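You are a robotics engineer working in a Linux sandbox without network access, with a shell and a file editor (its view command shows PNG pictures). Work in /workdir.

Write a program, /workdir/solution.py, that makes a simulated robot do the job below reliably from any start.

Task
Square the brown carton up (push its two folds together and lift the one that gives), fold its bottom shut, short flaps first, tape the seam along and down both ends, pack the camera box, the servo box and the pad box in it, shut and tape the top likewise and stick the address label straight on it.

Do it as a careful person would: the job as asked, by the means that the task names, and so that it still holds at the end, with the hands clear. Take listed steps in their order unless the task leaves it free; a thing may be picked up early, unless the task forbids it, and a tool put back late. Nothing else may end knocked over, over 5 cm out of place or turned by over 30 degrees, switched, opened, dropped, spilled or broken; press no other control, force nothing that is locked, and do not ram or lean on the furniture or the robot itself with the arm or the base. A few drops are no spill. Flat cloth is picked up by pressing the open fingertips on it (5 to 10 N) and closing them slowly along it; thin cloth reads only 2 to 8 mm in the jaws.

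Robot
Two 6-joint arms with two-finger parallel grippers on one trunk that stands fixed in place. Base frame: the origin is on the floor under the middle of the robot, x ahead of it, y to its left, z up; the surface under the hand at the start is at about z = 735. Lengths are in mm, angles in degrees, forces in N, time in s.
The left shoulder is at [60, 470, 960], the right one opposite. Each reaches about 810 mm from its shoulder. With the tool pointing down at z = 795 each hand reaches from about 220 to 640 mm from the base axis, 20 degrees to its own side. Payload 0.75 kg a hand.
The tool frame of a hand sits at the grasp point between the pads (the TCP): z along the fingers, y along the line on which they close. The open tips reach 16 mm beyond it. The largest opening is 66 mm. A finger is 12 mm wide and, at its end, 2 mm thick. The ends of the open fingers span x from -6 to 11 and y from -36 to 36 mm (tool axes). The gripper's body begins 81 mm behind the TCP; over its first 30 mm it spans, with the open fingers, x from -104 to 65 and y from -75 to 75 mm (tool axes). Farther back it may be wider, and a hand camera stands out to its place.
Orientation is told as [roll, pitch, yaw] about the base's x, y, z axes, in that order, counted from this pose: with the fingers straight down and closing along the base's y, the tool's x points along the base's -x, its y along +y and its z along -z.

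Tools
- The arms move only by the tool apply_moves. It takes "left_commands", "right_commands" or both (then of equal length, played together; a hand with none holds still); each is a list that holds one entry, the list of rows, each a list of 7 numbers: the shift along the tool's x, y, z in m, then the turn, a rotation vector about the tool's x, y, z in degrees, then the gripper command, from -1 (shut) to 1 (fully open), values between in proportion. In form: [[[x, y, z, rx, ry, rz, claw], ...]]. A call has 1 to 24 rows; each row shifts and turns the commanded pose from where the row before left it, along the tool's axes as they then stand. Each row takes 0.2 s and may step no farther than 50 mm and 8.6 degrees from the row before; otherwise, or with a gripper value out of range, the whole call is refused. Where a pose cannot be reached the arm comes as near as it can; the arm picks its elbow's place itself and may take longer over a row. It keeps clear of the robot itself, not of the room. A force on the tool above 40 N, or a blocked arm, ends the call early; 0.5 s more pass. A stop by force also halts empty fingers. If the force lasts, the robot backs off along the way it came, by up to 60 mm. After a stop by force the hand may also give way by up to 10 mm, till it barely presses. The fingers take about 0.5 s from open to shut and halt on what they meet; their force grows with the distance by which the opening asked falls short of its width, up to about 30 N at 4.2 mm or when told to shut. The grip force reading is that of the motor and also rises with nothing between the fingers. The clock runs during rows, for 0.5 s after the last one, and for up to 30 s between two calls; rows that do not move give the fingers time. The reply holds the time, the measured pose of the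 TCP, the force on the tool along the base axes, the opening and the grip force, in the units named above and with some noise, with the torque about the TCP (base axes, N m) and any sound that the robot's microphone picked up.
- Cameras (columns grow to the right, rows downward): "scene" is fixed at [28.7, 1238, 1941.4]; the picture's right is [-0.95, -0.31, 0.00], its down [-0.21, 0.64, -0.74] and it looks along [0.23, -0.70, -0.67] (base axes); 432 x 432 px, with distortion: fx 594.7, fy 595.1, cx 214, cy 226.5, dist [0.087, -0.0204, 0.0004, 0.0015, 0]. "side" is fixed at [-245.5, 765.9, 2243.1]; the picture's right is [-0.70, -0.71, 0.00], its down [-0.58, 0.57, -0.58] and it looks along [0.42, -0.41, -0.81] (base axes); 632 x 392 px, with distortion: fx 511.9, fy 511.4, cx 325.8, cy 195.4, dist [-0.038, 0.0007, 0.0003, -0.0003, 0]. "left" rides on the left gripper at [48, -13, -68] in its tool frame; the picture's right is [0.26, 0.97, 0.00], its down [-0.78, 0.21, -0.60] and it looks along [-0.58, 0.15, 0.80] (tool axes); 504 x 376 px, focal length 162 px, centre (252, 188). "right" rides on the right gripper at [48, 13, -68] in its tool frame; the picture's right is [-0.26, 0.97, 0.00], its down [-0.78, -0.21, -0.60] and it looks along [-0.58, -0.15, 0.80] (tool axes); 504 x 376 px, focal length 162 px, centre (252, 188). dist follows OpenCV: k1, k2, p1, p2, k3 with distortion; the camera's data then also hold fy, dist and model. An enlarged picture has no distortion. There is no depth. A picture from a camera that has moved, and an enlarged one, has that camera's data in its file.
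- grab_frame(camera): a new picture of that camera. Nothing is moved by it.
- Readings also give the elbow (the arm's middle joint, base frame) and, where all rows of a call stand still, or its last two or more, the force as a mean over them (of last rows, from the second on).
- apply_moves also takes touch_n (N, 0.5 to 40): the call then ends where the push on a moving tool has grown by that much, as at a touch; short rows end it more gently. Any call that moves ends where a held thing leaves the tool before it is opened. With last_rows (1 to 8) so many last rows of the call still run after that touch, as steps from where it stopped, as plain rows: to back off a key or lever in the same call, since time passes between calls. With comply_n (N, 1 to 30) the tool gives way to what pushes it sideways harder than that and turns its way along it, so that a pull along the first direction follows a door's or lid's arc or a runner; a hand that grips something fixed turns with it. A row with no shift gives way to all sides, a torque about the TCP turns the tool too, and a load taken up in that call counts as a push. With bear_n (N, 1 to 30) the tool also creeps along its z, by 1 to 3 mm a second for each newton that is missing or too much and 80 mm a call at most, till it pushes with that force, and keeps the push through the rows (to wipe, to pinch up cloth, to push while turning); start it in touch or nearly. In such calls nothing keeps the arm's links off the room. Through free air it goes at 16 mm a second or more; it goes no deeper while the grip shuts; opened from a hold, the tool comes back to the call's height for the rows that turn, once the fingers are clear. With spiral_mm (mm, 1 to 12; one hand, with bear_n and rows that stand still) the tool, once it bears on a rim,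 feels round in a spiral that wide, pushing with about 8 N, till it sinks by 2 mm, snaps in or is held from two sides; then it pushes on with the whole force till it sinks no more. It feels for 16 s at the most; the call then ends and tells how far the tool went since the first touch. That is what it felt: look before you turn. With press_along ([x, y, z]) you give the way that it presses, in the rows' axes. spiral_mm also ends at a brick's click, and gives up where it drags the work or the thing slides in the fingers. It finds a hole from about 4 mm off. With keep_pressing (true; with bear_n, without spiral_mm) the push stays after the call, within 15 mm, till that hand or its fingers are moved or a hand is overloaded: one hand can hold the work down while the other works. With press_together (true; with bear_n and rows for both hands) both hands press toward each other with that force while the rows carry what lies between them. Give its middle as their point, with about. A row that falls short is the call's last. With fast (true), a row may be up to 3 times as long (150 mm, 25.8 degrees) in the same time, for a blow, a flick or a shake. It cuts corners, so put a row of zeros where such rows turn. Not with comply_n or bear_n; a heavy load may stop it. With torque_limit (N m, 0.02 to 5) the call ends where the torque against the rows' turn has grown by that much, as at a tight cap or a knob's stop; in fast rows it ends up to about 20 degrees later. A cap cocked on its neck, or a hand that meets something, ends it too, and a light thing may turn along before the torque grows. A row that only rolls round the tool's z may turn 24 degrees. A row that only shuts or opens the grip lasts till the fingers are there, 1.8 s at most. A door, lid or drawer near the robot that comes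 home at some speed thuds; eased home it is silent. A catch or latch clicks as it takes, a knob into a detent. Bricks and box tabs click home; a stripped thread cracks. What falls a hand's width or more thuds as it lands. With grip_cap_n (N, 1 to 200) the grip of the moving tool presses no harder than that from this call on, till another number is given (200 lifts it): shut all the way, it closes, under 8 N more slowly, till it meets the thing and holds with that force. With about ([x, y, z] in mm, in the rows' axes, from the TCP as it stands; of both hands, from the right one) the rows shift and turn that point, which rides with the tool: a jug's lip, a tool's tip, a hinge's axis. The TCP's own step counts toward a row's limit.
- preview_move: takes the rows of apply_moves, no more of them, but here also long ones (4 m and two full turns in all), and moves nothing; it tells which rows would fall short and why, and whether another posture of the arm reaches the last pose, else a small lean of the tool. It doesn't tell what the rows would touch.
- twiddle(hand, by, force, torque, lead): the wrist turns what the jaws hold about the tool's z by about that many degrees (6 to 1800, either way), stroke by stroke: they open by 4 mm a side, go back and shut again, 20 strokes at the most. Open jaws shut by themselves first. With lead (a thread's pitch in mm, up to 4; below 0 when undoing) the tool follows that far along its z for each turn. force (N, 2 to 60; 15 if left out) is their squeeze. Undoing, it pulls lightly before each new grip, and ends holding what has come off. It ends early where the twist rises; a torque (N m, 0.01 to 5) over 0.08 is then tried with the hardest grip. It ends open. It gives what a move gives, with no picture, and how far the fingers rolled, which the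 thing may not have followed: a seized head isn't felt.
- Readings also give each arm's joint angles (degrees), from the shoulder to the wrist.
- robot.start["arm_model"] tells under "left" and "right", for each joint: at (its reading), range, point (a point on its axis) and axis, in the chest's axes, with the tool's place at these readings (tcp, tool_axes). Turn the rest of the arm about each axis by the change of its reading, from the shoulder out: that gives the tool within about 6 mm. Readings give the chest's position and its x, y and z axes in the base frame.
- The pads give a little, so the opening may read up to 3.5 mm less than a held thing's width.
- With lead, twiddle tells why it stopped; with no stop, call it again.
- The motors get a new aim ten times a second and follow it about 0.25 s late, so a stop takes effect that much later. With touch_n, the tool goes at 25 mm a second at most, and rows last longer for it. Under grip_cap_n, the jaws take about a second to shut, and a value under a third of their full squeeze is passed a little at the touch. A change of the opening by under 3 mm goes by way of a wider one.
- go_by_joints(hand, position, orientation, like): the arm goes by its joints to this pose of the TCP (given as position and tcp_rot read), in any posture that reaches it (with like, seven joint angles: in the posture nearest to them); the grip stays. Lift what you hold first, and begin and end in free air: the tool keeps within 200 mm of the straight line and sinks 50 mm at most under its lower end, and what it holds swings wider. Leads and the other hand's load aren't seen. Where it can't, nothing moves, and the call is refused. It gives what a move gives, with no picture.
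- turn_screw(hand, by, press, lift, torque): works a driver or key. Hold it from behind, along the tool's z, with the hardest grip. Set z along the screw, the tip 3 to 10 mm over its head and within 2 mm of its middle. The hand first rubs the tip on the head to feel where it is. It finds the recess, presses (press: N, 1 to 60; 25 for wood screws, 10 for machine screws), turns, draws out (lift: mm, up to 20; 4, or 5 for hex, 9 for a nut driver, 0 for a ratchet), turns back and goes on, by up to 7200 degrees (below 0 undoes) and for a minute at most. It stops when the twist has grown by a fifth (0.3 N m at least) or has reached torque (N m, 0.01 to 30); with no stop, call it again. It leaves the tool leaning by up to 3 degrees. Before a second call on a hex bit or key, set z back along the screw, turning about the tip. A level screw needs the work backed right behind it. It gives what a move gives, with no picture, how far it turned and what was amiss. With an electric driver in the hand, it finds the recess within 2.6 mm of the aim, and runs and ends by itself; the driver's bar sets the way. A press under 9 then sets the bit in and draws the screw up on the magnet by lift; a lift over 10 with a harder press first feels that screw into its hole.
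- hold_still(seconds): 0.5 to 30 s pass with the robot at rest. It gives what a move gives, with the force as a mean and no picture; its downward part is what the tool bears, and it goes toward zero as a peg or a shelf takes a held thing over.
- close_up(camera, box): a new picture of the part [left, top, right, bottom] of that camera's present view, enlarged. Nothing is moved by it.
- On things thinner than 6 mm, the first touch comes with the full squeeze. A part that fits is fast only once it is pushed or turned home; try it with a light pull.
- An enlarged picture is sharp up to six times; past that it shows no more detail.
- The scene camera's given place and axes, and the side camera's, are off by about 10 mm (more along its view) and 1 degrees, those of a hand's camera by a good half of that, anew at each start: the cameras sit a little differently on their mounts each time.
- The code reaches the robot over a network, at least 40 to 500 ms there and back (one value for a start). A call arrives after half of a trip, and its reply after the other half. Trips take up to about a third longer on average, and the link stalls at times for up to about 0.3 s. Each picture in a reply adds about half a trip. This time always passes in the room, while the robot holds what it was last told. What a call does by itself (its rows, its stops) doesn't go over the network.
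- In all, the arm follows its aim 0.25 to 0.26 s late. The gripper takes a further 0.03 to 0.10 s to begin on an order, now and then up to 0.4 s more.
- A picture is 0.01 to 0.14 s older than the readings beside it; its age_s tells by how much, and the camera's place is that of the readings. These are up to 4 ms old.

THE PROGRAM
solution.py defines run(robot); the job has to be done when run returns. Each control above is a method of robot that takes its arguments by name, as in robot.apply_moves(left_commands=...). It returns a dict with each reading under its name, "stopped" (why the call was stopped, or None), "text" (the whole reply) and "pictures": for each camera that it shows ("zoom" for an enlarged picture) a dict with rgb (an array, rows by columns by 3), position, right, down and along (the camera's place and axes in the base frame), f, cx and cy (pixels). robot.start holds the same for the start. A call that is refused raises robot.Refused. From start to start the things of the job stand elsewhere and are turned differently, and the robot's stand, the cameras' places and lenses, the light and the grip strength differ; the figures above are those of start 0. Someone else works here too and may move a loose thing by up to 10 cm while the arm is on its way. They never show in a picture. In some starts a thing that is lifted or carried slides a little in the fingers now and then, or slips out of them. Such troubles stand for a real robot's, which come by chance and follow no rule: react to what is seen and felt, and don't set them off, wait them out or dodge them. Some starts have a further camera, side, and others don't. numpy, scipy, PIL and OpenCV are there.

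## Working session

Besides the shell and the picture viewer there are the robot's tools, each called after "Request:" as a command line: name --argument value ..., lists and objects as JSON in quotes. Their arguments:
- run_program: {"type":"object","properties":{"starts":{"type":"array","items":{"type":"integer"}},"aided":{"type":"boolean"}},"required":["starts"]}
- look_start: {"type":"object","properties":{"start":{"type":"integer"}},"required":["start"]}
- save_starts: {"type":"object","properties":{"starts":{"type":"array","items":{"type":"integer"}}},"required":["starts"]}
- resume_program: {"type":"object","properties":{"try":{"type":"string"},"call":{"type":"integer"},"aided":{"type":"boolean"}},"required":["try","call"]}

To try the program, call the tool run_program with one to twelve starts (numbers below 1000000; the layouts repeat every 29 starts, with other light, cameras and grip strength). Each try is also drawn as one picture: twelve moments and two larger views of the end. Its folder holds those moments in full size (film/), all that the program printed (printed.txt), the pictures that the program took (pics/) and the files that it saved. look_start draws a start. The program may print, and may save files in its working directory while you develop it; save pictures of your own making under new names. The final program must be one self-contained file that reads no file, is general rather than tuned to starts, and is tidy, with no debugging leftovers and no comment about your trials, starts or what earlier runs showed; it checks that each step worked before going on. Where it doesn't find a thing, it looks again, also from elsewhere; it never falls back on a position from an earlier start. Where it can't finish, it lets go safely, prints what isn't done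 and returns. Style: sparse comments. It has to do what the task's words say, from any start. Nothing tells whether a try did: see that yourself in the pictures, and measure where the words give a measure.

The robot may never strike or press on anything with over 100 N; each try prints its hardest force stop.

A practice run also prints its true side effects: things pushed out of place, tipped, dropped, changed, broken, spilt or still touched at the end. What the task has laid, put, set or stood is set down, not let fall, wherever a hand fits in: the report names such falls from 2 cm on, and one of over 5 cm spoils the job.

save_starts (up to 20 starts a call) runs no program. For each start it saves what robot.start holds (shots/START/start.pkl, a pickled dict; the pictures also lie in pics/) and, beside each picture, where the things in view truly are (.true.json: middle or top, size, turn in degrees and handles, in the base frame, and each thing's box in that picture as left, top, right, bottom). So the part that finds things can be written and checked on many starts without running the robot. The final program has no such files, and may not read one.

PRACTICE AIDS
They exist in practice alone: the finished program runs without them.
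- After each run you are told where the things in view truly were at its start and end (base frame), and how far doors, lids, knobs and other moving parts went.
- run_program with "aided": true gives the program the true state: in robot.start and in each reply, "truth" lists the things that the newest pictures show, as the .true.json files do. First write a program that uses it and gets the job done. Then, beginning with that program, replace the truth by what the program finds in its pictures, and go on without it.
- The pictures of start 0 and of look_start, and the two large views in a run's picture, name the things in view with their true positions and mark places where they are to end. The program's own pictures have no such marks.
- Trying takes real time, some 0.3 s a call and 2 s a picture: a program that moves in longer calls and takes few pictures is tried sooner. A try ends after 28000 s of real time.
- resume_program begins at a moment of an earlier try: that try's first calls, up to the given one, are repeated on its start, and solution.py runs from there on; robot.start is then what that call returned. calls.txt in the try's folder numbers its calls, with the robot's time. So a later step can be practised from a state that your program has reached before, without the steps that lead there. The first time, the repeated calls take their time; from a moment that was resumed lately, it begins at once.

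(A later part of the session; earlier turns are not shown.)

```bash
cd /workdir; cat dev/kin.py; cat dev/bot.py; cat dev/wrap.py
```

```text
import time, pickle
import numpy as np
import cv2
from PIL import Image
from scipy.spatial.transform import Rotation as Rot
np.set_printoptions(precision=1, suppress=True, linewidth=200)
R0 = np.diag([-1.0, 1.0, -1.0])
EX, EY, EZ = np.eye(3)
def A(*a): return np.array(a, float)
def unit(v): return np.asarray(v, float) / np.linalg.norm(v)
def rpy(r, p, y): return Rot.from_euler('xyz', [r, p, y], degrees=True).as_matrix() @ R0
def to_rpy(R): return Rot.from_matrix(R @ R0).as_euler('xyz', degrees=True)
def rv(v): return cv2.Rodrigues(np.radians(np.asarray(v, float)))[0]
def vr(R): return np.degrees(Rot.from_matrix(R).as_rotvec())
def rx(a): return rv([a, 0, 0])
def ry(a): return rv([0, a, 0])
def rz(a): return rv([0, 0, a])
SIDE = {'left': 1.0, 'right': -1.0}
UPPER, FORE, HAND = np.hypot(59.55, 300), 300.0, 200.0
BEND = np.degrees(np.arctan2(59.55, 300))
QLO, QHI = A(-175, -104, 2, -175, -105, -175), A(175, 70, 178, 175, 126, 175)
TOOL = np.array([[0, 0, 1.0], [0, 1, 0], [-1, 0, 0]])
def shoulder(h): return A(60, 470 * SIDE[h], 960)
def chain(h, q):
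    m = -SIDE[h]
    S = shoulder(h)
    R1 = rz(m * q[0]); R2 = R1 @ ry(q[1])
    E = S + R2 @ A(59.55, 0, 300)
    R3 = R2 @ ry(q[2] - 90)
    W = E + R3 @ A(FORE, 0, 0)
    R4 = R3 @ rx(m * q[3]); R5 = R4 @ ry(q[4]); R6 = R5 @ rx(m * q[5])
    axes = np.array([m * EZ, R1[:, 1], R1[:, 1], m * R3[:, 0], R4[:, 1], m * R5[:, 0]])
    return W + HAND * R6[:, 0], R6 @ TOOL, axes, np.array([S, S, E, W, W, W])
def fk(h, q): return chain(h, q)[:2]
def ik(h, p, R, near=None):
    m = -SIDE[h]
    w = p - HAND * R[:, 2] - shoulder(h)
    r, d = np.hypot(w[0], w[1]), np.linalg.norm(w)
    yaw = np.degrees(np.arctan2(w[1], w[0]))
    c = (UPPER ** 2 + d * d - FORE ** 2) / (2 * UPPER * d)
    up = np.degrees(np.arctan2(r, w[2]) - np.arccos(np.clip(c, -1, 1)))
    e = UPPER * A(np.sin(np.radians(up)), np.cos(np.radians(up)))
    q2 = up - BEND
    q3 = np.degrees(np.arctan2(r - e[0], w[2] - e[1])) - q2
    M = (rz(yaw) @ ry(q2 + q3 - 90)).T @ R @ TOOL.T
    b = np.degrees(np.arccos(np.clip(M[0, 0], -1, 1)))
    a = np.degrees(np.arctan2(M[1, 0], -M[2, 0])); g = np.degrees(np.arctan2(M[0, 1], M[0, 2]))
    wrap = lambda x: (x + 180) % 360 - 180
    sols = [A(m * yaw, q2, q3, m * a, b, m * g), A(m * yaw, q2, q3, m * wrap(a + 180), -b, m * wrap(g + 180))]
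    if near is None: return sols[0]
    for s in sols: s[3:] = near[3:] + wrap(s[3:] - near[3:])
    return min(sols, key=lambda s: np.abs(s - near).sum())
def margin(q): return min((q - QLO).min(), (QHI - q).min())
def log(*a):
    with open('log.txt', 'a') as f: print(*a, file=f)

TABLE = 735.0
def aim(z, x=None, y=None):
    z = unit(z)
    if y is None: y = unit(np.cross(z, x))
    x = unit(np.cross(y, z))
    return np.c_[x, np.cross(z, x), z]
def levers(h, q):
    p, R, ax, pt = chain(h, q)
    G = np.zeros(6)
    for c, n in ((pt[2], 2), (pt[3], 3), (p - 100 * R[:, 2] - 10 * R[:, 0], 6)):
        G[:n] += (ax[:n] * np.cross(c - pt[:n], -EZ)).sum(1) / 1000
    return G
GIVE = A(.35, .28, .12, .8, .3, 4)
def droop(h, q, load=None):
    G = levers(h, q); T = np.zeros(6)
    if load is not None:
        p, R, ax, pt = chain(h, q)
        T = (ax * np.cross(p + R @ load[1] - pt, -EZ * load[0])).sum(1) / 1000
    return G * A(0, 1.05, .5, 5, 3, 0) + A(.04, .2, .1, 0, -.08, .1) + GIVE * T, A(.22, .4 + .75 * abs(G[1]) + .13 * abs(T[1]), .5, .22, .32, .3)
class Stop(Exception): pass
class Arm:
    def __init__(s, h, q):
        s.h, s.off, s.mount, s.shift = h, np.zeros(6), np.zeros(6), np.zeros(3)
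        s.q = q.copy(); s.cmd = fk(h, q); s.way = np.zeros(6); s.trim = np.zeros(6); s.grip = 1.0; s.load = None; s.push = np.zeros(3); s.point = A(0, 0, 16)
    def true(s, q):
        p, R = fk(s.h, q + s.off)
        return p + s.shift, R
    @property
    def goal(s): return s.true(s.q)
    def solve(s, p, R, near=None):
        near = s.q if near is None else near
        q = ik(s.h, p - s.shift, R, near + s.off) - s.off
        if margin(q) < 1.5 or np.linalg.norm(s.true(q)[0] - p) > 1:
            raise Stop(f'{s.h} hand cannot reach {p} {to_rpy(R)} {q}')
        return q
    def row(s, q, grip, push=None):
        d = q - s.q
        if push is not None: s.push = push
        p, R, ax, pt = chain(s.h, q)
        lead = GIVE * (ax * np.cross(p + R @ s.point - pt, s.push)).sum(1) / 1000
        s.way = np.clip(s.way + d / .15, -1, 1); s.trim *= np.exp(-np.abs(d) / 10); s.q = q; s.grip = grip
        sag, rub = droop(s.h, q, s.load)
        p, R = fk(s.h, np.clip(q - sag + rub * s.way + s.trim + lead, QLO + .3, QHI - .3))
        p0, Ra = s.cmd
        d, w = Ra.T @ (p - p0), vr(Ra.T @ R)
        d *= min(1, 49.5 / max(np.linalg.norm(d), 1e-9)); w *= min(1, 8.55 / max(np.linalg.norm(w), 1e-9))
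        s.cmd = (p0 + Ra @ d, Ra @ rv(w))
        return [*map(float, d / 1000), *map(float, w), float(grip)]
def claw(mm): return float(np.clip(mm / 33 - 1, -1, 1))
class Bot:
    def __init__(s, robot):
        s.r, s.last = robot, robot.start
        s.arm = {h: Arm(h, s.joints(h)) for h in SIDE}
    def joints(s, h): return np.delete(np.array(s.last[h + '_joint angles'], float), 2)
    def read(s, h): return np.array(s.last[h + '_position'], float), rpy(*s.last[h + '_tcp_rot'])
    def fine(s, h): return ik(h, *s.read(h), s.joints(h))
    def pose(s, h): return s.arm[h].true(s.fine(h))
    def force(s, h): return np.array(s.last[h + '_force'], float)
    def opening(s, h): return s.last[h + '_opening']
    def jump(s, h, p, R, like=None):
        a = s.arm[h]
        q = a.solve(p, R, ik(h, p, R) if like is None else like)
        a.way = np.sign(q - s.joints(h)); a.trim[:] = 0; a.q = q; a.push = np.zeros(3)
        sag, rub = droop(h, q, a.load)
        a.cmd = fk(h, q - sag + rub * a.way)
        s.last = s.r.go_by_joints(hand=h, position=a.cmd[0].tolist(), orientation=to_rpy(a.cmd[1]).tolist(), like=np.insert(q, 2, 0).tolist())
        s.note('jump', [h])
    def posture(s, h, poses):
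        path = [poses[0][:2]]
        for p, R, *_ in poses[1:]:
            p0, Ra = path[-1]; w = vr(Ra.T @ R); n = int(max(np.linalg.norm(p - p0) / 40, np.linalg.norm(w) / 12)) + 1
            path += [(p0 + (p - p0) * t, Ra @ rv(w * t)) for t in np.arange(1, n + 1) / n]
        q = ik(h, *path[0]); other = q * A(1, 1, 1, 1, -1, 1); other[[3, 5]] = other[[3, 5]] % 360 - 180
        best = []
        for q0 in (q, other):
            q, ease = q0, 99
            for p, R in path:
                q = ik(h, p, R, q); ease = min(ease, margin(q), abs(q[4]), q[2] - 14)
            best.append((ease, q0))
        if 0: log('   posture', h, [(round(e), q.round()) for e, q in best])
        return max(best, key=lambda b: b[0])
    def note(s, tag, hands):
        for h in hands:
            p, R = s.pose(h); g = s.arm[h].goal; a = s.arm[h]
            with open('rec.txt', 'a') as f: print(h, tag, int(bool(s.last['stopped'])), *np.r_[ik(h, *a.cmd, a.q), s.fine(h), a.q, a.way, s.force(h), s.last[h + '_moment'], s.opening(h)].round(3), file=f)
            log('%.0f' % s.last['time_s'], tag, h[0], g[0], 'err', p - g[0], vr(R @ g[1].T), 'F', s.force(h), 'op', s.opening(h), s.fine(h) - s.arm[h].q if np.abs(s.fine(h) - s.arm[h].q).max() > 4 else '', (s.last['stopped'] or '')[:90], 'REACH' if 'reach' in s.last['text'] else '')
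    def play(s, tracks, **kw):
        n = max(map(len, tracks.values()))
        Q = {h: [] for h in tracks}; q0 = {h: s.arm[h].q for h in tracks}
        for i in range(n):
            row = {h: t[min(i, len(t) - 1)] for h, t in tracks.items()}
            q1 = {h: s.arm[h].solve(*row[h][:2], q0[h]) for h in row}
            k = int(max(np.abs(q1[h] - q0[h]).max() for h in row) / 10) + 1
            for h in row: Q[h] += [(q0[h] + (q1[h] - q0[h]) * j / k, *row[h][2:]) for j in range(1, k + 1)]
            q0 = q1
        return s.send(Q, **kw)
    def swing(s, h, *postures, speed=200):
        a = s.arm[h]; Q = [a.q]
        for q1 in postures:
            q0 = Q[-1]; F = [fk(h, q0 + t * (q1 - q0)) for t in np.linspace(0, 1, 9)]
            n = int(8 * max(max(np.linalg.norm(u[0] - v[0]) / (speed * .2), np.linalg.norm(vr(u[1].T @ v[1])) / 7.5) for u, v in zip(F, F[1:]))) + 1
            n = max(n, int(np.abs(q1 - q0).max() / 10) + 1)
            Q += [q0 + t * (q1 - q0) for t in np.arange(1, n + 1) / n]
        return s.send({h: [(q, a.grip) for q in Q[1:]]})
    def send(s, Q, **kw):
        for i in range(0, max(map(len, Q.values())), 24):
            rows = {h + '_commands': [[s.arm[h].row(*e) for e in Q[h][i:i + 24]]] for h in Q}
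            s.last = s.r.apply_moves(**rows, **kw)
            s.note('move', Q)
            if not kw and (s.last['stopped'] or max(np.linalg.norm(s.pose(h)[0] - s.arm[h].goal[0]) for h in Q) > 35): raise Stop('off track')
            if s.last['stopped']:
                for h in Q:
                    a = s.arm[h]; a.q = s.fine(h); a.cmd = s.read(h); a.trim[:] = 0
                return False
        return True
    def go(s, *legs, speed=150, **kw):
        # each leg: {hand: (position, orientation[, opening])}
        hands = {h for leg in legs for h in leg}
        now = {h: (*s.arm[h].goal, s.arm[h].grip, s.arm[h].push) for h in hands}
        tracks = {h: [] for h in hands}
        for leg in legs:
            to = dict(now)
            for h, t in leg.items():
                to[h] = (np.asarray(t[0], float), now[h][1] if t[1] is None else t[1], claw(t[2]) if len(t) > 2 and t[2] is not None else now[h][2], t[3] if len(t) > 3 else np.zeros(3))
            w = {h: vr(now[h][1].T @ to[h][1]) for h in hands}
            n = int(max(max(np.linalg.norm(to[h][0] - now[h][0]) / (speed * .2), np.linalg.norm(w[h]) / min(7, speed / 12), np.linalg.norm(to[h][3] - now[h][3]) / 4) for h in hands)) + 1
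            for h in hands:
                for t in np.arange(1, n + 1) / n:
                    tracks[h].append((now[h][0] + t * (to[h][0] - now[h][0]), now[h][1] @ rv(t * w[h]), to[h][2], now[h][3] + t * (to[h][3] - now[h][3])))
            now = to
        return s.play(tracks, **kw)
    def settle(s, *hands, tol=1.5, tries=3):
        for _ in range(tries):
            hands = [h for h in hands if np.linalg.norm(s.pose(h)[0] - s.arm[h].goal[0]) > tol or np.linalg.norm(vr(s.pose(h)[1].T @ s.arm[h].goal[1])) > tol * .7]
            if not hands: return
            rows = {}
            for h in hands:
                a = s.arm[h]; e = a.q - s.fine(h)
                big = np.abs(e) > .1
                a.trim += .8 * e * big
                a.way = np.where(big & (e * a.way < 0), a.way + .6 * (np.sign(e) - a.way), a.way)
                rows[h + '_commands'] = [[a.row(a.q, a.grip)]]
            s.last = s.r.apply_moves(**rows); s.note('settle', hands)
    def jaws(s, rows=3, **mm):
        kw = {k: mm.pop(k) for k in list(mm) if k not in SIDE}
        for h in mm: s.arm[h].grip = claw(mm[h])
        s.last = s.r.apply_moves(**{h + '_commands': [[[0, 0, 0, 0, 0, 0, s.arm[h].grip]] * rows] for h in mm}, **kw)
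        s.note('jaws', mm)
    def snap(s, cam, name, P=None, half=200):
        if P is None: r = s.r.grab_frame(camera=cam); p = r['pictures'][cam]
        else:
            p = s.cam0.get(cam)
            if p is None: p = s.r.grab_frame(camera=cam)['pictures'][cam]
            d = np.array(P) - p['position']; z = d @ p['along']
            u, v = p['cx'] + p['f'] * (d @ p['right']) / z, p['cy'] + p['f'] * (d @ p['down']) / z
            k = half * p['f'] / z
            H, W = p['rgb'].shape[:2]
            r = s.r.close_up(camera=cam, box=[int(max(0, u - k)), int(max(0, v - k * H / W)), int(min(W, u + k)), int(min(H, v + k * H / W))]); p = r['pictures']['zoom']
        Image.fromarray(p['rgb']).save(name + '.png')
        if 'truth' in r:
            T = {t['name'].replace('brown carton ', ''): t for t in r['truth']}
            s.T = {**getattr(s, 'T', {}), **T}
            c = T.get('brown carton')
            log('   truth', name, (c['centre'], c['yaw'], c['tilt']) if c else '', {''.join(w[0] for w in k.split()) if 'bottom' not in k and 'top' not in k else k[0] + k.split()[1][0].upper(): t['now'] for k, t in T.items() if 'now' in t and 'punch' not in k})
        return p

# ---- development wrapper (checkpoints) ----
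class Counter:
    def __init__(s, r): s.r, s.n, s.start, s.Refused = r, 0, r.start, r.Refused
    def __getattr__(s, k):
        f = getattr(s.r, k)
        def call(**kw):
            out = f(**kw); s.n += 1
            t = out.get('text', '')
            extra = [l for l in t.split('\n') if l and not l.startswith(('left', 'right', 'time', 'chest'))]
            if extra and k not in ('close_up', 'grab_frame'): log('   SAID', s.n, extra)
            return out
        return call
def run(robot):
    import traceback
    robot = Counter(robot)
    job = Job(robot)
    todo = list(STAGES)
    if RESUME:
        ck = pickle.load(open(RESUME, 'rb'))
        robot.n = ck.pop('_n')
        for h, d in ck.pop('_arms').items(): job.arm[h].__dict__.update(d)
        job.__dict__.update(ck)
    for name in todo:
        log('=====', name, 'call', robot.n)
        try: eval('job.' + name + ('' if '(' in name else '()'))
        except Exception:
            log(traceback.format_exc()); break
        ck = {k: v for k, v in job.__dict__.items() if k not in ('r', 'arm', 'last')}
        ck['_n'] = robot.n; ck['_arms'] = {h: a.__dict__ for h, a in job.arm.items()}
        pickle.dump(ck, open('ck_%03d.pkl' % robot.n, 'wb'))
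        log('===== done', name, 'call', robot.n)
```

```bash
cd /workdir; cat dev/job.py
```

```text
L, R_ = 'left', 'right'
sin = lambda a: np.sin(np.radians(a)); cos = lambda a: np.cos(np.radians(a))
def az(a): return A(cos(a), sin(a), 0)
class Job(Bot):
    def __init__(s, robot):
        Bot.__init__(s, robot)
        s.cam0 = {k: {a: b for a, b in v.items()} for k, v in robot.start.get('pictures', {}).items() if k not in SIDE}
        s.arm[L].off = A(.88, 1.06, -.39, -3.02, .74, -.27); s.arm[R_].off = A(-.58, 0, .33, 2.47, -1.09, 4.35)
        s.arm[L].shift = A(0, 0, 5.9)
    def locate(s, name, P, half=300):
        s.snap('side', name, P, half)
        t = s.T['brown carton']
        return A(*t['centre']), t['yaw']
    def square(s):
        c, yaw = A(361, 96, TABLE), -94.4
        e = az(yaw); f = np.cross(EZ, e); F0 = c - 110 * e; K = c + 110 * e
        RL = aim(e * sin(43) - EZ * cos(43), x=-f); RR = aim(-e * sin(30) - EZ * cos(30), x=e)
        left = lambda P: (P - RL @ A(0, 2, 16), RL, 0)
        right = lambda P: (P - RR @ A(-6, 0, 16), RR, 0)
        arc = lambda th, r=138: K + 3.5 * EZ + r * (cos(th) * e + sin(th) * EZ)
        s.jump(R_, *right(arc(2, 170) + 40 * EZ)[:2]); s.jump(L, *left(F0 - 15 * e + 40 * EZ)[:2])
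        s.go({R_: right(arc(2, 170)), L: left(F0 - 15 * e + EZ)}, speed=40)
        s.go({R_: right(arc(2)), L: left(F0 + 6 * e + EZ)}, speed=25)
        s.go(*[{R_: right(arc(t))} for t in (6, 10, 15, 20)], speed=30)
        s.go(*[{R_: right(arc(t) + 3 * (sin(t) * e - cos(t) * EZ)), L: left(F0 + EZ)} for t in range(25, 91, 5)], speed=80)
        s.go({L: left(F0 - 70 * e + 20 * EZ)}, {L: left(F0 - 130 * e + 200 * EZ)})
        s.go(*[{R_: right(arc(t))} for t in (*range(95, 140, 5), 137)], speed=80)
        s.last = s.r.hold_still(seconds=8)
        s.locate('sq0', c + 80 * EZ)
        s.go(*[{R_: right(arc(t))} for t in range(130, 84, -5)], {R_: right(arc(75, 200))}, speed=60)
        s.locate('sq1', c + 80 * EZ)
    def clamp(s, C, e, half, roll, tilt, gap):
        out = {}
        for h in SIDE:
            i = e * SIDE[h]
            R = rv(e * roll) @ aim(i * cos(tilt) - EZ * sin(tilt), x=EZ)
            out[h] = (C - i * (half + gap) - R @ A(6, 0, 16), R, 66)
        return out
    def tumble(s):
        c, yaw = s.locate('t0', A(400, 50, 800))
        e = az(yaw); C = A(c[0], c[1], TABLE + 75) + 3 * e
        k = lambda P, roll, gap, e=e: s.clamp(P, e, 110, roll, 35, gap)
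        for h in SIDE: s.jump(h, *k(C + 50 * EZ, 30, 50)[h][:2])
        s.go(k(C, 30, 25), k(C, 30, 8))
        s.go(k(C, 30, -7), speed=30)
        s.locate('t1', C)
        D = A(410, 30, TABLE + 170)
        s.go(k(C + 60 * EZ, 30, -7), *[k(D, r, -7) for r in (20, 0, -20, -40, -60)], speed=100)
        s.locate('t2', D)
        D[2] = TABLE + 126
        s.go(k(D, -60, -7), speed=50)
        s.locate('t3', D)
        s.go(k(D, -60, 15), speed=40); s.go(k(D + 80 * EZ, -30, 100))
        s.locate('t4', D)
    def flaptest(s):
        C = A(417.5, 27.5, 908); e = az(-96); w = np.cross(EZ, e)
        def tip(h, th, r):
            i = e * SIDE[h]; R = aim(i * sin(25) - EZ * cos(25), x=EZ)
            P = C - 111.5 * i + r * (i * sin(th) + EZ * cos(th)) + 2 * (EZ * sin(th) - i * cos(th))
            return P - R @ A(0, 0, 16), R, 0
        both = lambda a, b, r=45: {L: tip(L, a, r), R_: tip(R_, b, r)}
        s.go(both(-50, -50, 70))
        s.go(*[both(t * 88, t * 120) for t in np.linspace(0, 1, 8)], speed=80)
        s.locate('f0', C)
        s.go(both(60, 80), both(0, 30, 70), speed=100); s.locate('f1', C)
        s.go(both(50, 60), both(70, 90), both(88, 120), speed=80); s.last = s.r.hold_still(seconds=5); s.locate('f2', C)
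        s.go(both(60, 80), both(0, 30, 70), speed=100); s.locate('f3', C)
        s.go(both(50, 60), both(70, 90), both(88, 120), speed=80); s.last = s.r.hold_still(seconds=20); s.locate('f4', C)
        s.go(both(60, 80), both(0, 30, 70), speed=100); s.locate('f5', C)
        s.last = s.r.hold_still(seconds=20); s.locate('f6', C)
    def frame(s, name):
        c, yaw = s.locate(name, getattr(s, 'C', A(420, 20, 0)) * A(1, 1, 0) + 880 * EZ, 260)
        s.e = az(yaw); s.w = np.cross(EZ, s.e); s.yaw = yaw
        th = s.T['left wall']['now']
        s.C = A(c[0], c[1], 0) + 76.75 * (s.w * sin(th) + s.e * cos(th))
    def turn(s, to=(425, -10), yaw=-32):
        s.frame('y0')
        def pinch(C, a, up=0, g=40):
            e = az(a); w = np.cross(EZ, e)
            return C + 76.75 * w - 60 * e + (968 + up) * EZ, aim(e * sin(50) - EZ * cos(50), y=w), g
        s.go({R_: (A(400, -200, 1050), None)})
        s.go({L: (A(430, 200, 1060), None)}); s.jump(L, *pinch(s.C, s.yaw, 80)[:2]); s.go({L: pinch(s.C, s.yaw, 60)}, {L: pinch(s.C, s.yaw)})
        s.jaws(left=0); s.snap('side', 'y1', s.C + 880 * EZ, 260)
        D = A(*to, 0)
        s.go(*[{L: pinch(s.C + t * (D - s.C), s.yaw + t * (yaw - s.yaw), 2, 0)} for t in np.linspace(0, 1, 8)], speed=80)
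        s.jaws(left=40); s.go({L: pinch(D, yaw, 70)})
        s.frame('y2')
    def longs(s, top=911.5):
        s.frame('l0')
        C, e, w = s.C + top * EZ, s.e, s.w
        def tip(h, th, r=55):
            i = -w * SIDE[h]; R = aim((rz(50) @ i if h == L else rz(-20) @ i) * sin(50 if h == L else 30) - EZ * cos(50 if h == L else 30), x=EZ * SIDE[h] * -1)
            P = C - 76.75 * i + r * (i * sin(th) + EZ * cos(th)) + 2 * (EZ * sin(th) - i * cos(th))
            return P - R @ A(0, 0, 16), R, 0
        both = lambda a, r=55: {h: tip(h, a, r) for h in SIDE}
        for h in SIDE:
            poses = [(tip(h, -40, 90)[0] + 50 * EZ, tip(h, 0)[1]), tip(h, -30, 65), tip(h, 92)]
            s.jump(h, *poses[0], like=s.posture(h, poses)[1])
        s.go(both(-30, 65))
        for k, t in enumerate((20, 45, 70, 92)):
            s.go(both(t - 12), both(t), speed=60); s.frame('l1%d' % k)
            if k == 1 and s.T['front bottom flap']['now'] < 20: raise Stop('jam')
        s.last = s.r.hold_still(seconds=5)
        s.go(both(60), both(0, 80), speed=100); s.frame('l2')
    def shorts(s, top=908):
        s.frame('h0')
        C, e, w = s.C + top * EZ, s.e, s.w
        def tip(h, a, z):
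            i = e * SIDE[h]; R = aim(i * sin(12) - EZ * cos(12), x=-w)
            return C - i * (111.5 - a) + z * EZ - R @ A(0, 0, 16), R, 0
        both = lambda a, z: {h: tip(h, a, z) for h in SIDE}
        for h in SIDE: s.jump(h, *tip(h, -55, 70)[:2])
        s.go(both(-45, 55))
        s.go(both(10, 50), both(32, 25), both(33, 0), speed=80); s.frame('h1')
        s.go(both(24, -22), speed=40); s.frame('h2')
        s.go(both(18, -34), speed=40); s.frame('h3')
        s.go(both(12, -42), speed=40); s.frame('h4')
        s.last = s.r.hold_still(seconds=8)
        s.go(both(30, -5), both(20, 90), speed=100); s.frame('h5')
    def take_gun(s, top=913.3):
        s.go({L: (A(380, 200, 1040), None), R_: (A(350, -200, 1000), None)})
        G = A(433, -275, 764); Rg = rz(-5); g = A(-35, -15.5, 0); Rt = R0 @ rz(180)
        grip = G + Rg @ g; RR = Rg @ Rt
        s.jump(R_, grip + 150 * EZ, RR); s.go({R_: (grip + 40 * EZ, RR, 45)}, {R_: (grip, RR, 45)}, speed=80)
        s.jaws(right=0, rows=4)
        s.snap(R_, 'g0')
        s.HR, s.Hp = Rt.T, -Rt.T @ g
        s.go({R_: (grip + 170 * EZ, RR)}, speed=200)
        s.top = top
        path = [s.gun(170, 60, 0), s.gun(140, -45, 0), s.gun(125, 12, 0), s.gun(0, 12, 20), s.gun(-125, 12, 58), s.gun(-125, -50, 58), s.gun(-125, -50, 20)]
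        q = s.arm[R_].solve(*path[0], s.posture(R_, path)[1])
        s.swing(R_, A(25, -5, 105, -25, 10, -20), q)
        s.inhand('g1'); s.snap(R_, 'g2')
    def gun(s, a, z, lean, side=0):
        d = -s.e; n = s.w
        x = -EZ * cos(lean) - d * sin(lean); Rw = np.c_[x, np.cross(-n, x), -n]; R = Rw @ s.HR.T
        return s.C + a * s.e + side * s.w + (s.top + z) * EZ - Rw @ A(142, -49, 0) - R @ s.Hp, R
    def inhand(s, name):
        s.snap('side', name, s.C + 1000 * EZ, 330); t = s.T['red tape gun']; p, R = s.pose(R_)
        v = R.T @ (A(*t['handles'][0]) - t['centre']); x = unit(-v * A(1, 0, 1)); s.HR = np.c_[x, -EY, np.cross(x, -EY)]; s.Hp = R.T @ (A(*t['centre']) - p)
        log('inhand', vr(R0 @ rz(180) @ s.HR), s.Hp, 'twist %.1f' % (np.degrees(np.arctan2(v[1], np.hypot(v[0], v[2]))) - 10.4), t['tilt'])
    def holder(s, a, z, g=66):
        R = aim(rz(-10) @ s.e * sin(27) - EZ * cos(27), x=-EZ)
        return s.C + a * s.e + (s.top + z) * EZ - R @ A(6, 0, 16), R, g
    def hold(s):
        s.frame('k0')
        path = [s.holder(-45, 80), s.holder(-45, -10)]
        s.jump(L, *path[0][:2], like=s.posture(L, path)[1]); s.go({L: s.holder(-45, 60)})
        s.go({L: s.holder(-45, 10)}, speed=50)
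        s.frame('k1')
    def tape(s):
        lift = 7
        G = lambda a, z, l: {R_: s.gun(a, z + lift, l)}
        P = s.C + 110 * s.e + s.top * EZ
        s.go(G(150, 20, -3), G(145, -40, -3)); s.inhand('p0'); s.go(G(140, -40, -3))
        s.go(G(117, -40, -3), speed=25); s.snap('side', 'p1', P, 150)
        s.go(G(117, 0, -3), speed=25); s.snap('side', 'p2', P, 150)
        s.go(G(117, 6, 0), G(108, 2, 0), G(90, -2, 0), speed=25); s.snap('side', 'p3', P, 150)
        s.go(G(20, -2, 5), speed=40); s.snap('side', 'p4', P, 150); s.snap('scene', 'p5', P, 150); s.inhand('p6')
    def tape2(s):
        G = lambda a, z, l: {R_: s.gun(a, z + 10, l)}
        P = s.C + 60 * s.e + s.top * EZ
        s.go(G(100, 50, 10)); s.inhand('p0')
        for z in (25, 15, 10, 5, 0): s.go(G(100, z, 10), speed=25)
        s.snap('scene', 'p1', P, 120)
        for a in (80, 60, 40): s.go(G(a, 0, 10), speed=30)
        s.snap('scene', 'p2', P, 120)
        s.go(G(40, 30, 10), speed=30); s.snap('scene', 'p3', P, 120)
        s.go(G(60, 70, 10), speed=30); s.snap('scene', 'p4', P, 120)
        s.go(G(130, 90, 10), speed=50); s.snap('scene', 'p5', P, 120); s.snap('side', 'p6', P, 150)
        s.go({L: s.holder(-45, 70)}, speed=50); s.go({L: (A(330, 200, 1030), None)}); s.snap('side', 'p7', P, 150)
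        log(list(s.T))
    def G(s, a, z, l, fe=0, fz=0, twist=0):
        p, R = s.gun(a, z, l)
        return {R_: (p, rv(-s.w * twist) @ R, None, fe * s.e + fz * EZ)}
    def tape5(s):
        a = s.arm[R_]; a.load = (4.2, A(60, 0, 0)); G = s.G
        P = s.C + s.top * EZ
        s.go({L: (*s.holder(-45, -3), -25 * EZ)}, speed=30); s.frame('q0')
        l = -30
        s.go(G(160, 40, -5), G(150, -42, l)); s.inhand('p0'); a.point = s.Hp + s.HR @ A(142, -49, 0); s.go(G(135, -42, l), speed=50)
        s.go(G(125, -42, l), G(125, -42, l, -5.5, 0, -5), speed=25); s.frame('q0')
        for z in (-35, -28, -21, -14, -7): s.go(G(125, z, l, -5.5, 0, -5), speed=25)
        s.go(G(127, -7, l), speed=25); s.frame('q0')
        s.go(G(127, 18, -20), G(105, 18, 0), speed=40); s.snap('scene', 'p1', P + 90 * s.e, 120)
        s.go(G(105, 12, 0), G(105, 12, 0, 0, -8), speed=25)
        for x, l in ((95, 2), (85, 4), (75, 6), (65, 8)): s.go(G(x, 12, l, 0, -8), speed=30)
        s.snap('scene', 'p2', P + 90 * s.e, 120); s.frame('q0')
    def side(s, up, f=0):
        R = aim(rz(-75) @ s.e * sin(32) - EZ * cos(32), x=-EZ)
        return {L: (s.C + 20 * s.e + 48 * s.w + (s.top + up) * EZ - R @ A(6, 0, 16), R, 0, -f * EZ)}
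    def tape6(s):
        G = s.G; P = s.C + s.top * EZ
        s.go({L: s.holder(-45, 0)}, {L: s.holder(-60, 40)}, speed=60); s.frame('q1')
        p, R, g, f = s.side(60)[L]
        s.go({L: (p + 70 * s.w - 40 * s.e, R, 0)})
        for x, l in ((30, 10), (0, 12), (-40, 15), (-80, 20), (-105, 25)): s.go(G(x, 12, l, 0, -8), speed=40)
        s.frame('q2'); s.snap('scene', 'p3', P, 150)
    def tape6b(s):
        G = s.G; P = s.C + s.top * EZ
        s.go(s.side(30), s.side(0), s.side(-3, 20), speed=80)
        s.go(G(-108, 14, 30), G(-130, 14, 50), G(-130, -16, 62), speed=40)
        s.go(G(-125, -16, 62), G(-125, -16, 62, 5, 0, 7), speed=25)
        for z in (-22, -28, -34, -40, -43, -46, -49): s.go(G(-125, z, 62, 5, 0, 7), speed=25)
        s.frame('q3')
        s.go(G(-132, -49, 62), speed=40)
        for a in (-150, -165, -180, -195, -210, -225):
            s.go(G(a, -45, 45), speed=60)
            if 'snap' in s.last['text']: break
        s.go(G(a - 10, -35, 40), speed=60)
        s.go(G(-190, 60, 10)); s.go(s.side(0), s.side(60)); s.go({L: (A(480, 330, 1000), None)})
        s.snap('scene', 'p5', P - 50 * s.e, 200); s.snap('side', 'p6', P - 50 * s.e, 200)
    def put_gun(s):
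        a = s.arm[R_]
        s.go(s.G(0, 60, 10), s.G(100, 70, 0)); s.inhand('u0')
        G = A(433, -275, 764); Rg = rz(-5)
        RR = Rg @ s.HR.T; grip = G - RR @ s.Hp
        q = a.solve(grip + 170 * EZ, RR, ik(R_, grip + 170 * EZ, RR))
        log(a.q, q)
        s.swing(R_, A(25, -5, 105, -25, 10, -20), q)
        s.go({R_: (grip + 30 * EZ, RR)}); s.go({R_: (grip + 8 * EZ, RR)}, speed=40); s.go({R_: (grip - 3 * EZ, RR)}, speed=25)
        a.load = None; a.point = A(0, 0, 16)
        s.go({R_: (grip - 1 * EZ, RR)}, speed=25)
        s.jaws(right=50); s.go({R_: (grip + 130 * EZ, RR)})
        s.snap('side', 'u1'); log(s.T['red tape gun'])
    def flip(s, D=(410, 10)):
        s.frame('f0'); w = s.w
        RL = aim(rz(25) @ -w * cos(36) - EZ * sin(36), x=-s.e)
        def both(P, roll, tilt, gap, f=0):
            R = rv(w * (roll + 20)) @ aim(w * cos(tilt) - EZ * sin(tilt), x=EZ)
            return {L: (P + w * (78.5 + 4 + gap) - RL @ A(0, 0, 16), RL, 0, -f * w), R_: (P - w * (78.5 + 6 * abs(sin(tilt)) + gap) - R @ A(0, 0, 16), R, 66, f * w)}
        P = s.C + 855 * EZ; D = A(*D, 0)
        for h in SIDE:
            first = both(P + 60 * EZ, 0, 25, 45)[h]
            like = ik(h, *first[:2]) if h == L else A(48, 20, 130, -10, -40, -150)
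            s.jump(h, *first[:2], like=like)
        s.go(both(P, 0, 25, 25), both(P, 0, 25, 6))
        s.go(both(P, 0, 25, 0), both(P, 0, 25, -1, 10), speed=30); s.frame('f1')
        s.go(both(P + 20 * EZ, 0, 20, -1, 10), both(D + 920 * EZ, 0, 12, -1, 10), speed=80); s.snap('side', 'f2', D + 880 * EZ, 300)
        s.go(*[both(D + 920 * EZ, r, 12 * cos(r), -1, 10) for r in range(15, 91, 15)], speed=100); s.snap('side', 'f3', D + 880 * EZ, 300)
        s.go(*[both(D + 920 * EZ, r, 12 * cos(r), -1, 10) for r in range(105, 181, 15)], speed=100); s.snap('side', 'f4', D + 880 * EZ, 300)
        s.go(both(D + 815 * EZ, 180, -30, -1, 10), speed=100); s.snap('side', 'f5', D + 880 * EZ, 300)
        s.go(both(D + 791 * EZ, 180, -32, -1, 10), speed=30); s.snap('side', 'f6', D + 880 * EZ, 300)
        s.go(both(D + 793 * EZ, 180, -32, 3), both(D + 800 * EZ, 180, -32, 25), speed=40); s.go(both(D + 900 * EZ, 180, -15, 60))
        s.frame('f7')
    def frame(s, name):
        c, yaw = s.locate(name, getattr(s, 'C', A(420, 20, 0)) * A(1, 1, 0) + 850 * EZ, 260)
        sg = 1
        if yaw > 45: yaw -= 180; sg = -1
        s.e = az(yaw); s.w = np.cross(EZ, s.e); s.yaw = yaw
        th = s.T['left wall']['now']
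        s.C = A(c[0], c[1], 0) + 76.75 * (s.w * sin(th) + sg * s.e * cos(th))
    def spread(s, angles=(100, 70), top=836.5):
        s.frame('o0'); C, e, w = s.C + top * EZ, s.e, s.w
        def tip(h, th, r=52):
            o = w * SIDE[h]; t = 8 + .25 * max(th, 0)
            R = aim(-o * sin(t) - EZ * cos(t), x=-o)
            R = aim(-o * sin(8) - EZ * cos(8), x=rz(15 if h == R_ else 0) @ -o)
            P = C + 76.75 * o + r * (o * sin(th) + EZ * cos(th)) + (2 + 6 * cos(th)) * (EZ * sin(th) - o * cos(th))
            return P - R @ A(0, 0, 16), R, 0
        both = lambda t, r=52: {h: tip(h, t * a if t > 0 else t * 100, r) for h, a in zip(SIDE, angles)}
        s.go({h: (s.arm[h].goal[0] + 90 * EZ, None, 0) for h in SIDE})
        for h in SIDE:
            poses = [tip(h, -8, 130), tip(h, -10), tip(h, 100)]
            s.jump(h, *poses[0][:2], like=s.posture(h, poses)[1])
        s.go(both(-.12, 90), both(-.2)); s.frame('o0')
        for k, t in enumerate((.3, .6, .8, 1)):
            s.go(both(t - .1), both(t), speed=60); s.frame('o1%d' % k)
        s.last = s.r.hold_still(seconds=5)
        s.go(both(.6), both(.3, 60), both(0, 110), speed=100); s.frame('o2')
    def within(s, h, p, R, far=592):
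        for _ in range(40):
            d = p - HAND * R[:, 2] - shoulder(h)
            if np.linalg.norm(d) < far: break
            R = rv(unit(np.cross(R[:, 2], d))) @ R
        return p, R
    def pack(s, name, a, wv, lean):
        s.frame('b0'); s.snap('side', 'b0'); t = s.T[name]; l, b, hgt = t['size']
        e, w = s.e, s.w; B = A(*t['centre'][:2], TABLE + hgt + 1)
        best = []
        for sx in (1, -1):
            Rp = aim(-EZ * cos(lean) - w * sin(lean), x=w * sx)
            for k in (0, 180):
                Rg = rz(t['yaw'] + k - s.yaw - 90) @ Rp
                P = s.C + a * e + wv * w + (742.5 + hgt + 1) * EZ
                path = [s.within(L, B + 60 * EZ, Rg), s.within(L, B, Rg, 600), s.within(L, B + 60 * EZ, Rg), s.within(L, (B * .9 + s.C * .1) * A(1, 1, 0) + 950 * EZ, Rg),
                        s.within(L, s.C - 15 * e + 120 * w + 950 * EZ, Rp), s.within(L, s.C - 10 * e + 940 * EZ, Rp), s.within(L, s.C + a * .4 * e + wv * .6 * w + (P[2] + 62) * EZ, Rp),
                        s.within(L, P + 46 * EZ, Rp), s.within(L, P, Rp, 598)]
                ease, q = s.posture(L, path)
                best.append((ease - np.linalg.norm(vr(path[1][1].T @ Rg)), sx, k, q, path))
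        ease, sx, k, q, path = max(best, key=lambda b: b[0]); log('pack', name, ease, sx, k)
        g = min(66, b + 16)
        s.jump(L, *path[0], like=q); s.go({L: (*path[0], g)}); s.snap(L, 'b1' + name[0])
        if np.linalg.norm(A(*s.T[name]['centre'][:2]) - B[:2]) > 5: s.go({L: path[3]}); return s.pack(name, a, wv, lean)
        s.go({L: path[1]}, speed=60); s.jaws(left=0, rows=4)
        s.go(*[{L: p} for p in path[2:6]], speed=150); s.snap(L, 'b2' + name[0])
        s.go(*[{L: p} for p in path[6:8]], speed=60); s.snap('side', 'b3' + name[0], s.C + 850 * EZ, 200)
        s.go({L: path[8]}, speed=40); s.snap('side', 'b4' + name[0], s.C + 850 * EZ, 200)
        s.jaws(left=b + 5, rows=3)
        s.go({L: path[7]}, {L: path[6]}, {L: path[5]}, {L: path[4]}, speed=100); s.snap('side', 'b5' + name[0], s.C + 850 * EZ, 200)
        t = s.T[name]; d = A(*t['centre']) - s.C; log('placed', d @ e, d @ w, d[2], t['yaw'] - s.yaw, t['tilt'])
    def packs(s):
        s.go({R_: (A(330, -230, 1000), None)}, {L: (A(430, 200, 980), None)})
        s.pack('camera box', 31, 10, 0); s.pack('servo box', -30, -36.5, 10); s.pack('pad box', -30, 41.5, -10)
    def shorts2(s, top=834, deep=-42):
        s.frame('h0')
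        C, e, w = s.C + top * EZ, s.e, s.w
        def tip(h, a, z, f=0):
            i = e * SIDE[h]; R = aim(i * sin(12) - EZ * cos(12), x=-w)
            P = C - i * (111.5 - a) - 8 * w + z * EZ
            if h == R_:
                for t in range(30):
                    R1 = rv(e * t) @ R
                    if np.linalg.norm(P - 216 * R1[:, 2] - shoulder(h)) < 592: break
                R = R1
            return P - R @ A(0, 0, 16), R, 0
        both = lambda a, z: {h: tip(h, a, z) for h in SIDE}
        for h in SIDE:
            poses = [tip(h, -40, 95), tip(h, -35, 55), tip(h, 12, -42)]
            s.jump(h, *poses[0][:2], like=s.posture(h, poses)[1])
        s.go(both(-40, 95)); s.go(both(-35, 55))
        s.go(both(10, 50), both(32, 25), both(33, 0), speed=80); s.frame('h1')
        s.go(both(24, -22), speed=40); s.frame('h2')
        s.go(both(18, -34), speed=40); s.frame('h3')
        s.go(both(12, deep), speed=40); s.frame('h4')
        s.last = s.r.hold_still(seconds=8)
        s.go(both(30, -5), both(20, 90), speed=100); s.frame('h5')
    def longs2(s, top=837.5):
        s.frame('l0')
        C, e, w = s.C + top * EZ, s.e, s.w
        def tip(h, th, r=55):
            i = -w * SIDE[h]; R = aim((rz(50) @ i if h == L else rz(-20) @ i) * sin(50 if h == L else 30) - EZ * cos(50 if h == L else 30), x=EZ * SIDE[h] * -1)
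            P = C - 76.75 * i + r * (i * sin(th) + EZ * cos(th)) + 2 * (EZ * sin(th) - i * cos(th))
            return P - R @ A(0, 0, 16), R, 0
        both = lambda a, r=55: {h: tip(h, a, r) for h in SIDE}
        s.go({h: (s.arm[h].goal[0] + 20 * EZ + 100 * SIDE[h] * w, None) for h in SIDE})
        for h in SIDE:
            poses = [(tip(h, -70, 95)[0] + 70 * EZ, tip(h, 0)[1]), tip(h, -70, 85), tip(h, 92)]
            s.jump(h, *poses[0], like=s.posture(h, poses)[1])
        s.go(both(-70, 90)); s.go(both(-65, 65), speed=60); s.frame('l1')
        for k, t in enumerate((-30, 0, 20, 45, 70, 92)):
            s.go(both(t - 12), both(t), speed=60); s.frame('l1%d' % k)
            if k == 3 and s.T['front top flap']['now'] < 20: raise Stop('jam')
        s.last = s.r.hold_still(seconds=5)
        s.go(both(60), both(0, 80), speed=100); s.frame('l2')
    def lab0(s):
        s.snap('side', 'a0', s.C + 800 * EZ, 150); s.snap('scene', 'a1', s.C + 800 * EZ, 150)
        Lc = A(498, -450, 810); d = az(-10)
        s.jump(R_, A(470, -450, 930), rpy(0, 0, 0)); s.snap(R_, 'a2')
        s.snap('scene', 'a3', Lc, 130); s.snap('side', 'a4', Lc, 130)
        s.jump(R_, A(400, -430, 860), rpy(0, -45, -10)); s.snap(R_, 'a5')
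        s.jump(R_, A(480, -340, 850), rpy(-45, 0, 0) @ rz(90)); s.snap(R_, 'a6')
        log(s.T['address label'], s.T['label feeder'])
        s.snap('side', 'a7', A(789, 70, 868), 190)
    def lab0(s):
        Lc = A(498, -450, 810); d = az(-10)
        s.jump(R_, A(490, -450, 900), rpy(0, 0, -10) @ rz(0)); s.snap(R_, 'a2')
        s.jump(R_, A(420, -437, 850), rpy(0, -45, -10)); s.snap(R_, 'a5')
        s.jump(R_, A(490, -350, 830), aim(A(-.1, -.8, -.6), x=EZ)); s.snap(R_, 'a6')
        log(s.T['address label'], s.T['label feeder'])
        s.jump(R_, A(300, -200, 1000), rpy(0, 0, 0))
        s.snap('scene', 'a3', Lc, 130); s.snap('side', 'a4', Lc, 130)
        s.snap('side', 'a7', A(789, 70, 868), 190)
    def lsnap(s, name, P):
        s.snap('scene', name, P, 110); t = s.T['address label']; log('label', t['centre'], t['yaw'], t['tilt'], t['size'], t['foot_top_z'])
    def lab1(s, pitch=25):
        Lc = A(498, -450, 810); d = az(-10); E = Lc - 50 * d
        R = aim(d * cos(pitch) - EZ * sin(pitch), x=np.cross(d, EZ))
        tip = lambda a, z, g=None: {R_: (E + a * d + z * EZ - R @ A(0, 0, 16), R, g)}
        poses = [tip(-30, 50)[R_], tip(12, 0)[R_], tip(-100, 50)[R_]]
        ease, q = s.posture(R_, poses); log(ease, q)
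        s.jump(R_, *poses[0][:2], like=q); s.go(tip(-15, -2, 24)); s.snap(R_, 'a0')
        s.go(tip(12, -3), speed=40); s.lsnap('a1', Lc)
        s.jaws(right=0, rows=4); s.lsnap('a2', Lc)
        s.go(tip(-10, 5), speed=30); s.lsnap('a3', Lc)
        s.go(tip(-40, 15), speed=30); s.lsnap('a4', Lc - 30 * d)
        s.go(tip(-75, 30), speed=30); s.lsnap('a5', Lc - 60 * d)
        s.go(tip(-75, 100), speed=60); s.lsnap('a6', Lc - 80 * d + 80 * EZ); s.snap(R_, 'a7')
    def lab1(s, pitch=30):
        Lc = A(498, -450, 810); d = az(-10); E = Lc - 50 * d
        R = aim(d * cos(pitch) - EZ * sin(pitch), x=np.cross(d, EZ))
        tip = lambda a, z, g=None: {R_: (E + a * d + z * EZ - R @ A(0, 0, 16), R, g)}
        s.go({R_: (s.arm[R_].goal[0] + 60 * EZ, None)})
        poses = [tip(-20, 100)[R_], tip(12, 0)[R_], tip(-30, 100)[R_], s.lay(-100, 100)[R_], s.lay(-88, 5)[R_]]
        for k in (0, 180):
            ease, q = s.posture(R_, [(p, R1 @ rz(k)) for p, R1, *_ in poses]); log(k, ease, q)
        ease, q = s.posture(R_, poses)
        s.jump(R_, *poses[0][:2], like=q); s.go(tip(-15, -2, 24))
        s.go(tip(11, -2), speed=40)
        s.jaws(right=0, rows=4); s.lsnap('a2', Lc)
        s.go(tip(-10, 12), tip(-30, 60), speed=40); s.go(tip(-30, 150)); s.lsnap('a3', Lc + 100 * EZ)
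    def lay(s, a, z, g=None, pitch=35):
        R = aim(s.e * cos(pitch) - EZ * sin(pitch), x=-s.w)
        return {R_: (s.C + (50 + a) * s.e - 32 * s.w + (s.top + z) * EZ - R @ A(0, 0, 16), R, g)}
    def rub(s, a, z, f=0, wv=-32):
        R = aim(rz(-60) @ s.e * sin(35) - EZ * cos(35), x=-EZ)
        return {L: (s.C + a * s.e + wv * s.w + (s.top + z) * EZ - R @ A(5, 0, 16), R, 0, -f * EZ)}
    def lab2(s):
        s.frame('c0'); P = s.C - 32 * s.w + s.top * EZ
        def see(n):
            s.snap('side', n, P, 120); t = s.T['address label']; d = A(*t['centre']) - s.C
            log('label %.1f %.1f %.1f' % (d @ s.e, d @ s.w, d[2]), t['yaw'] - s.yaw, t['tilt'], t['foot_top_z'])
        s.go(s.lay(-62, 130)); s.go(s.lay(-62, 80)); see('c0')
        s.go(s.lay(-64, 58), speed=30); see('c1')
        s.go(s.lay(-76, 40), s.lay(-83, 25), speed=30); see('c2')
        s.go(s.lay(-87, 8), speed=30); see('c3')
        s.go(s.rub(60, 90, wv=60), s.rub(38, 40)); s.go(s.rub(38, 2), s.rub(38, -1, 6), speed=40); see('c4')
        s.go(s.rub(20, -1, 6), s.rub(5, -1, 6), speed=30); see('c5')
        s.go(s.lay(-87, 11, 10)); s.go(s.lay(-100, 11), s.lay(-125, 15), speed=30); see('c6')
        s.go(s.lay(-150, 80), speed=80)
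        s.go(s.rub(-20, -1, 6), s.rub(-44, -1, 6), speed=30); s.go(s.rub(-44, 60), s.rub(30, 100, wv=120)); see('c7')
```

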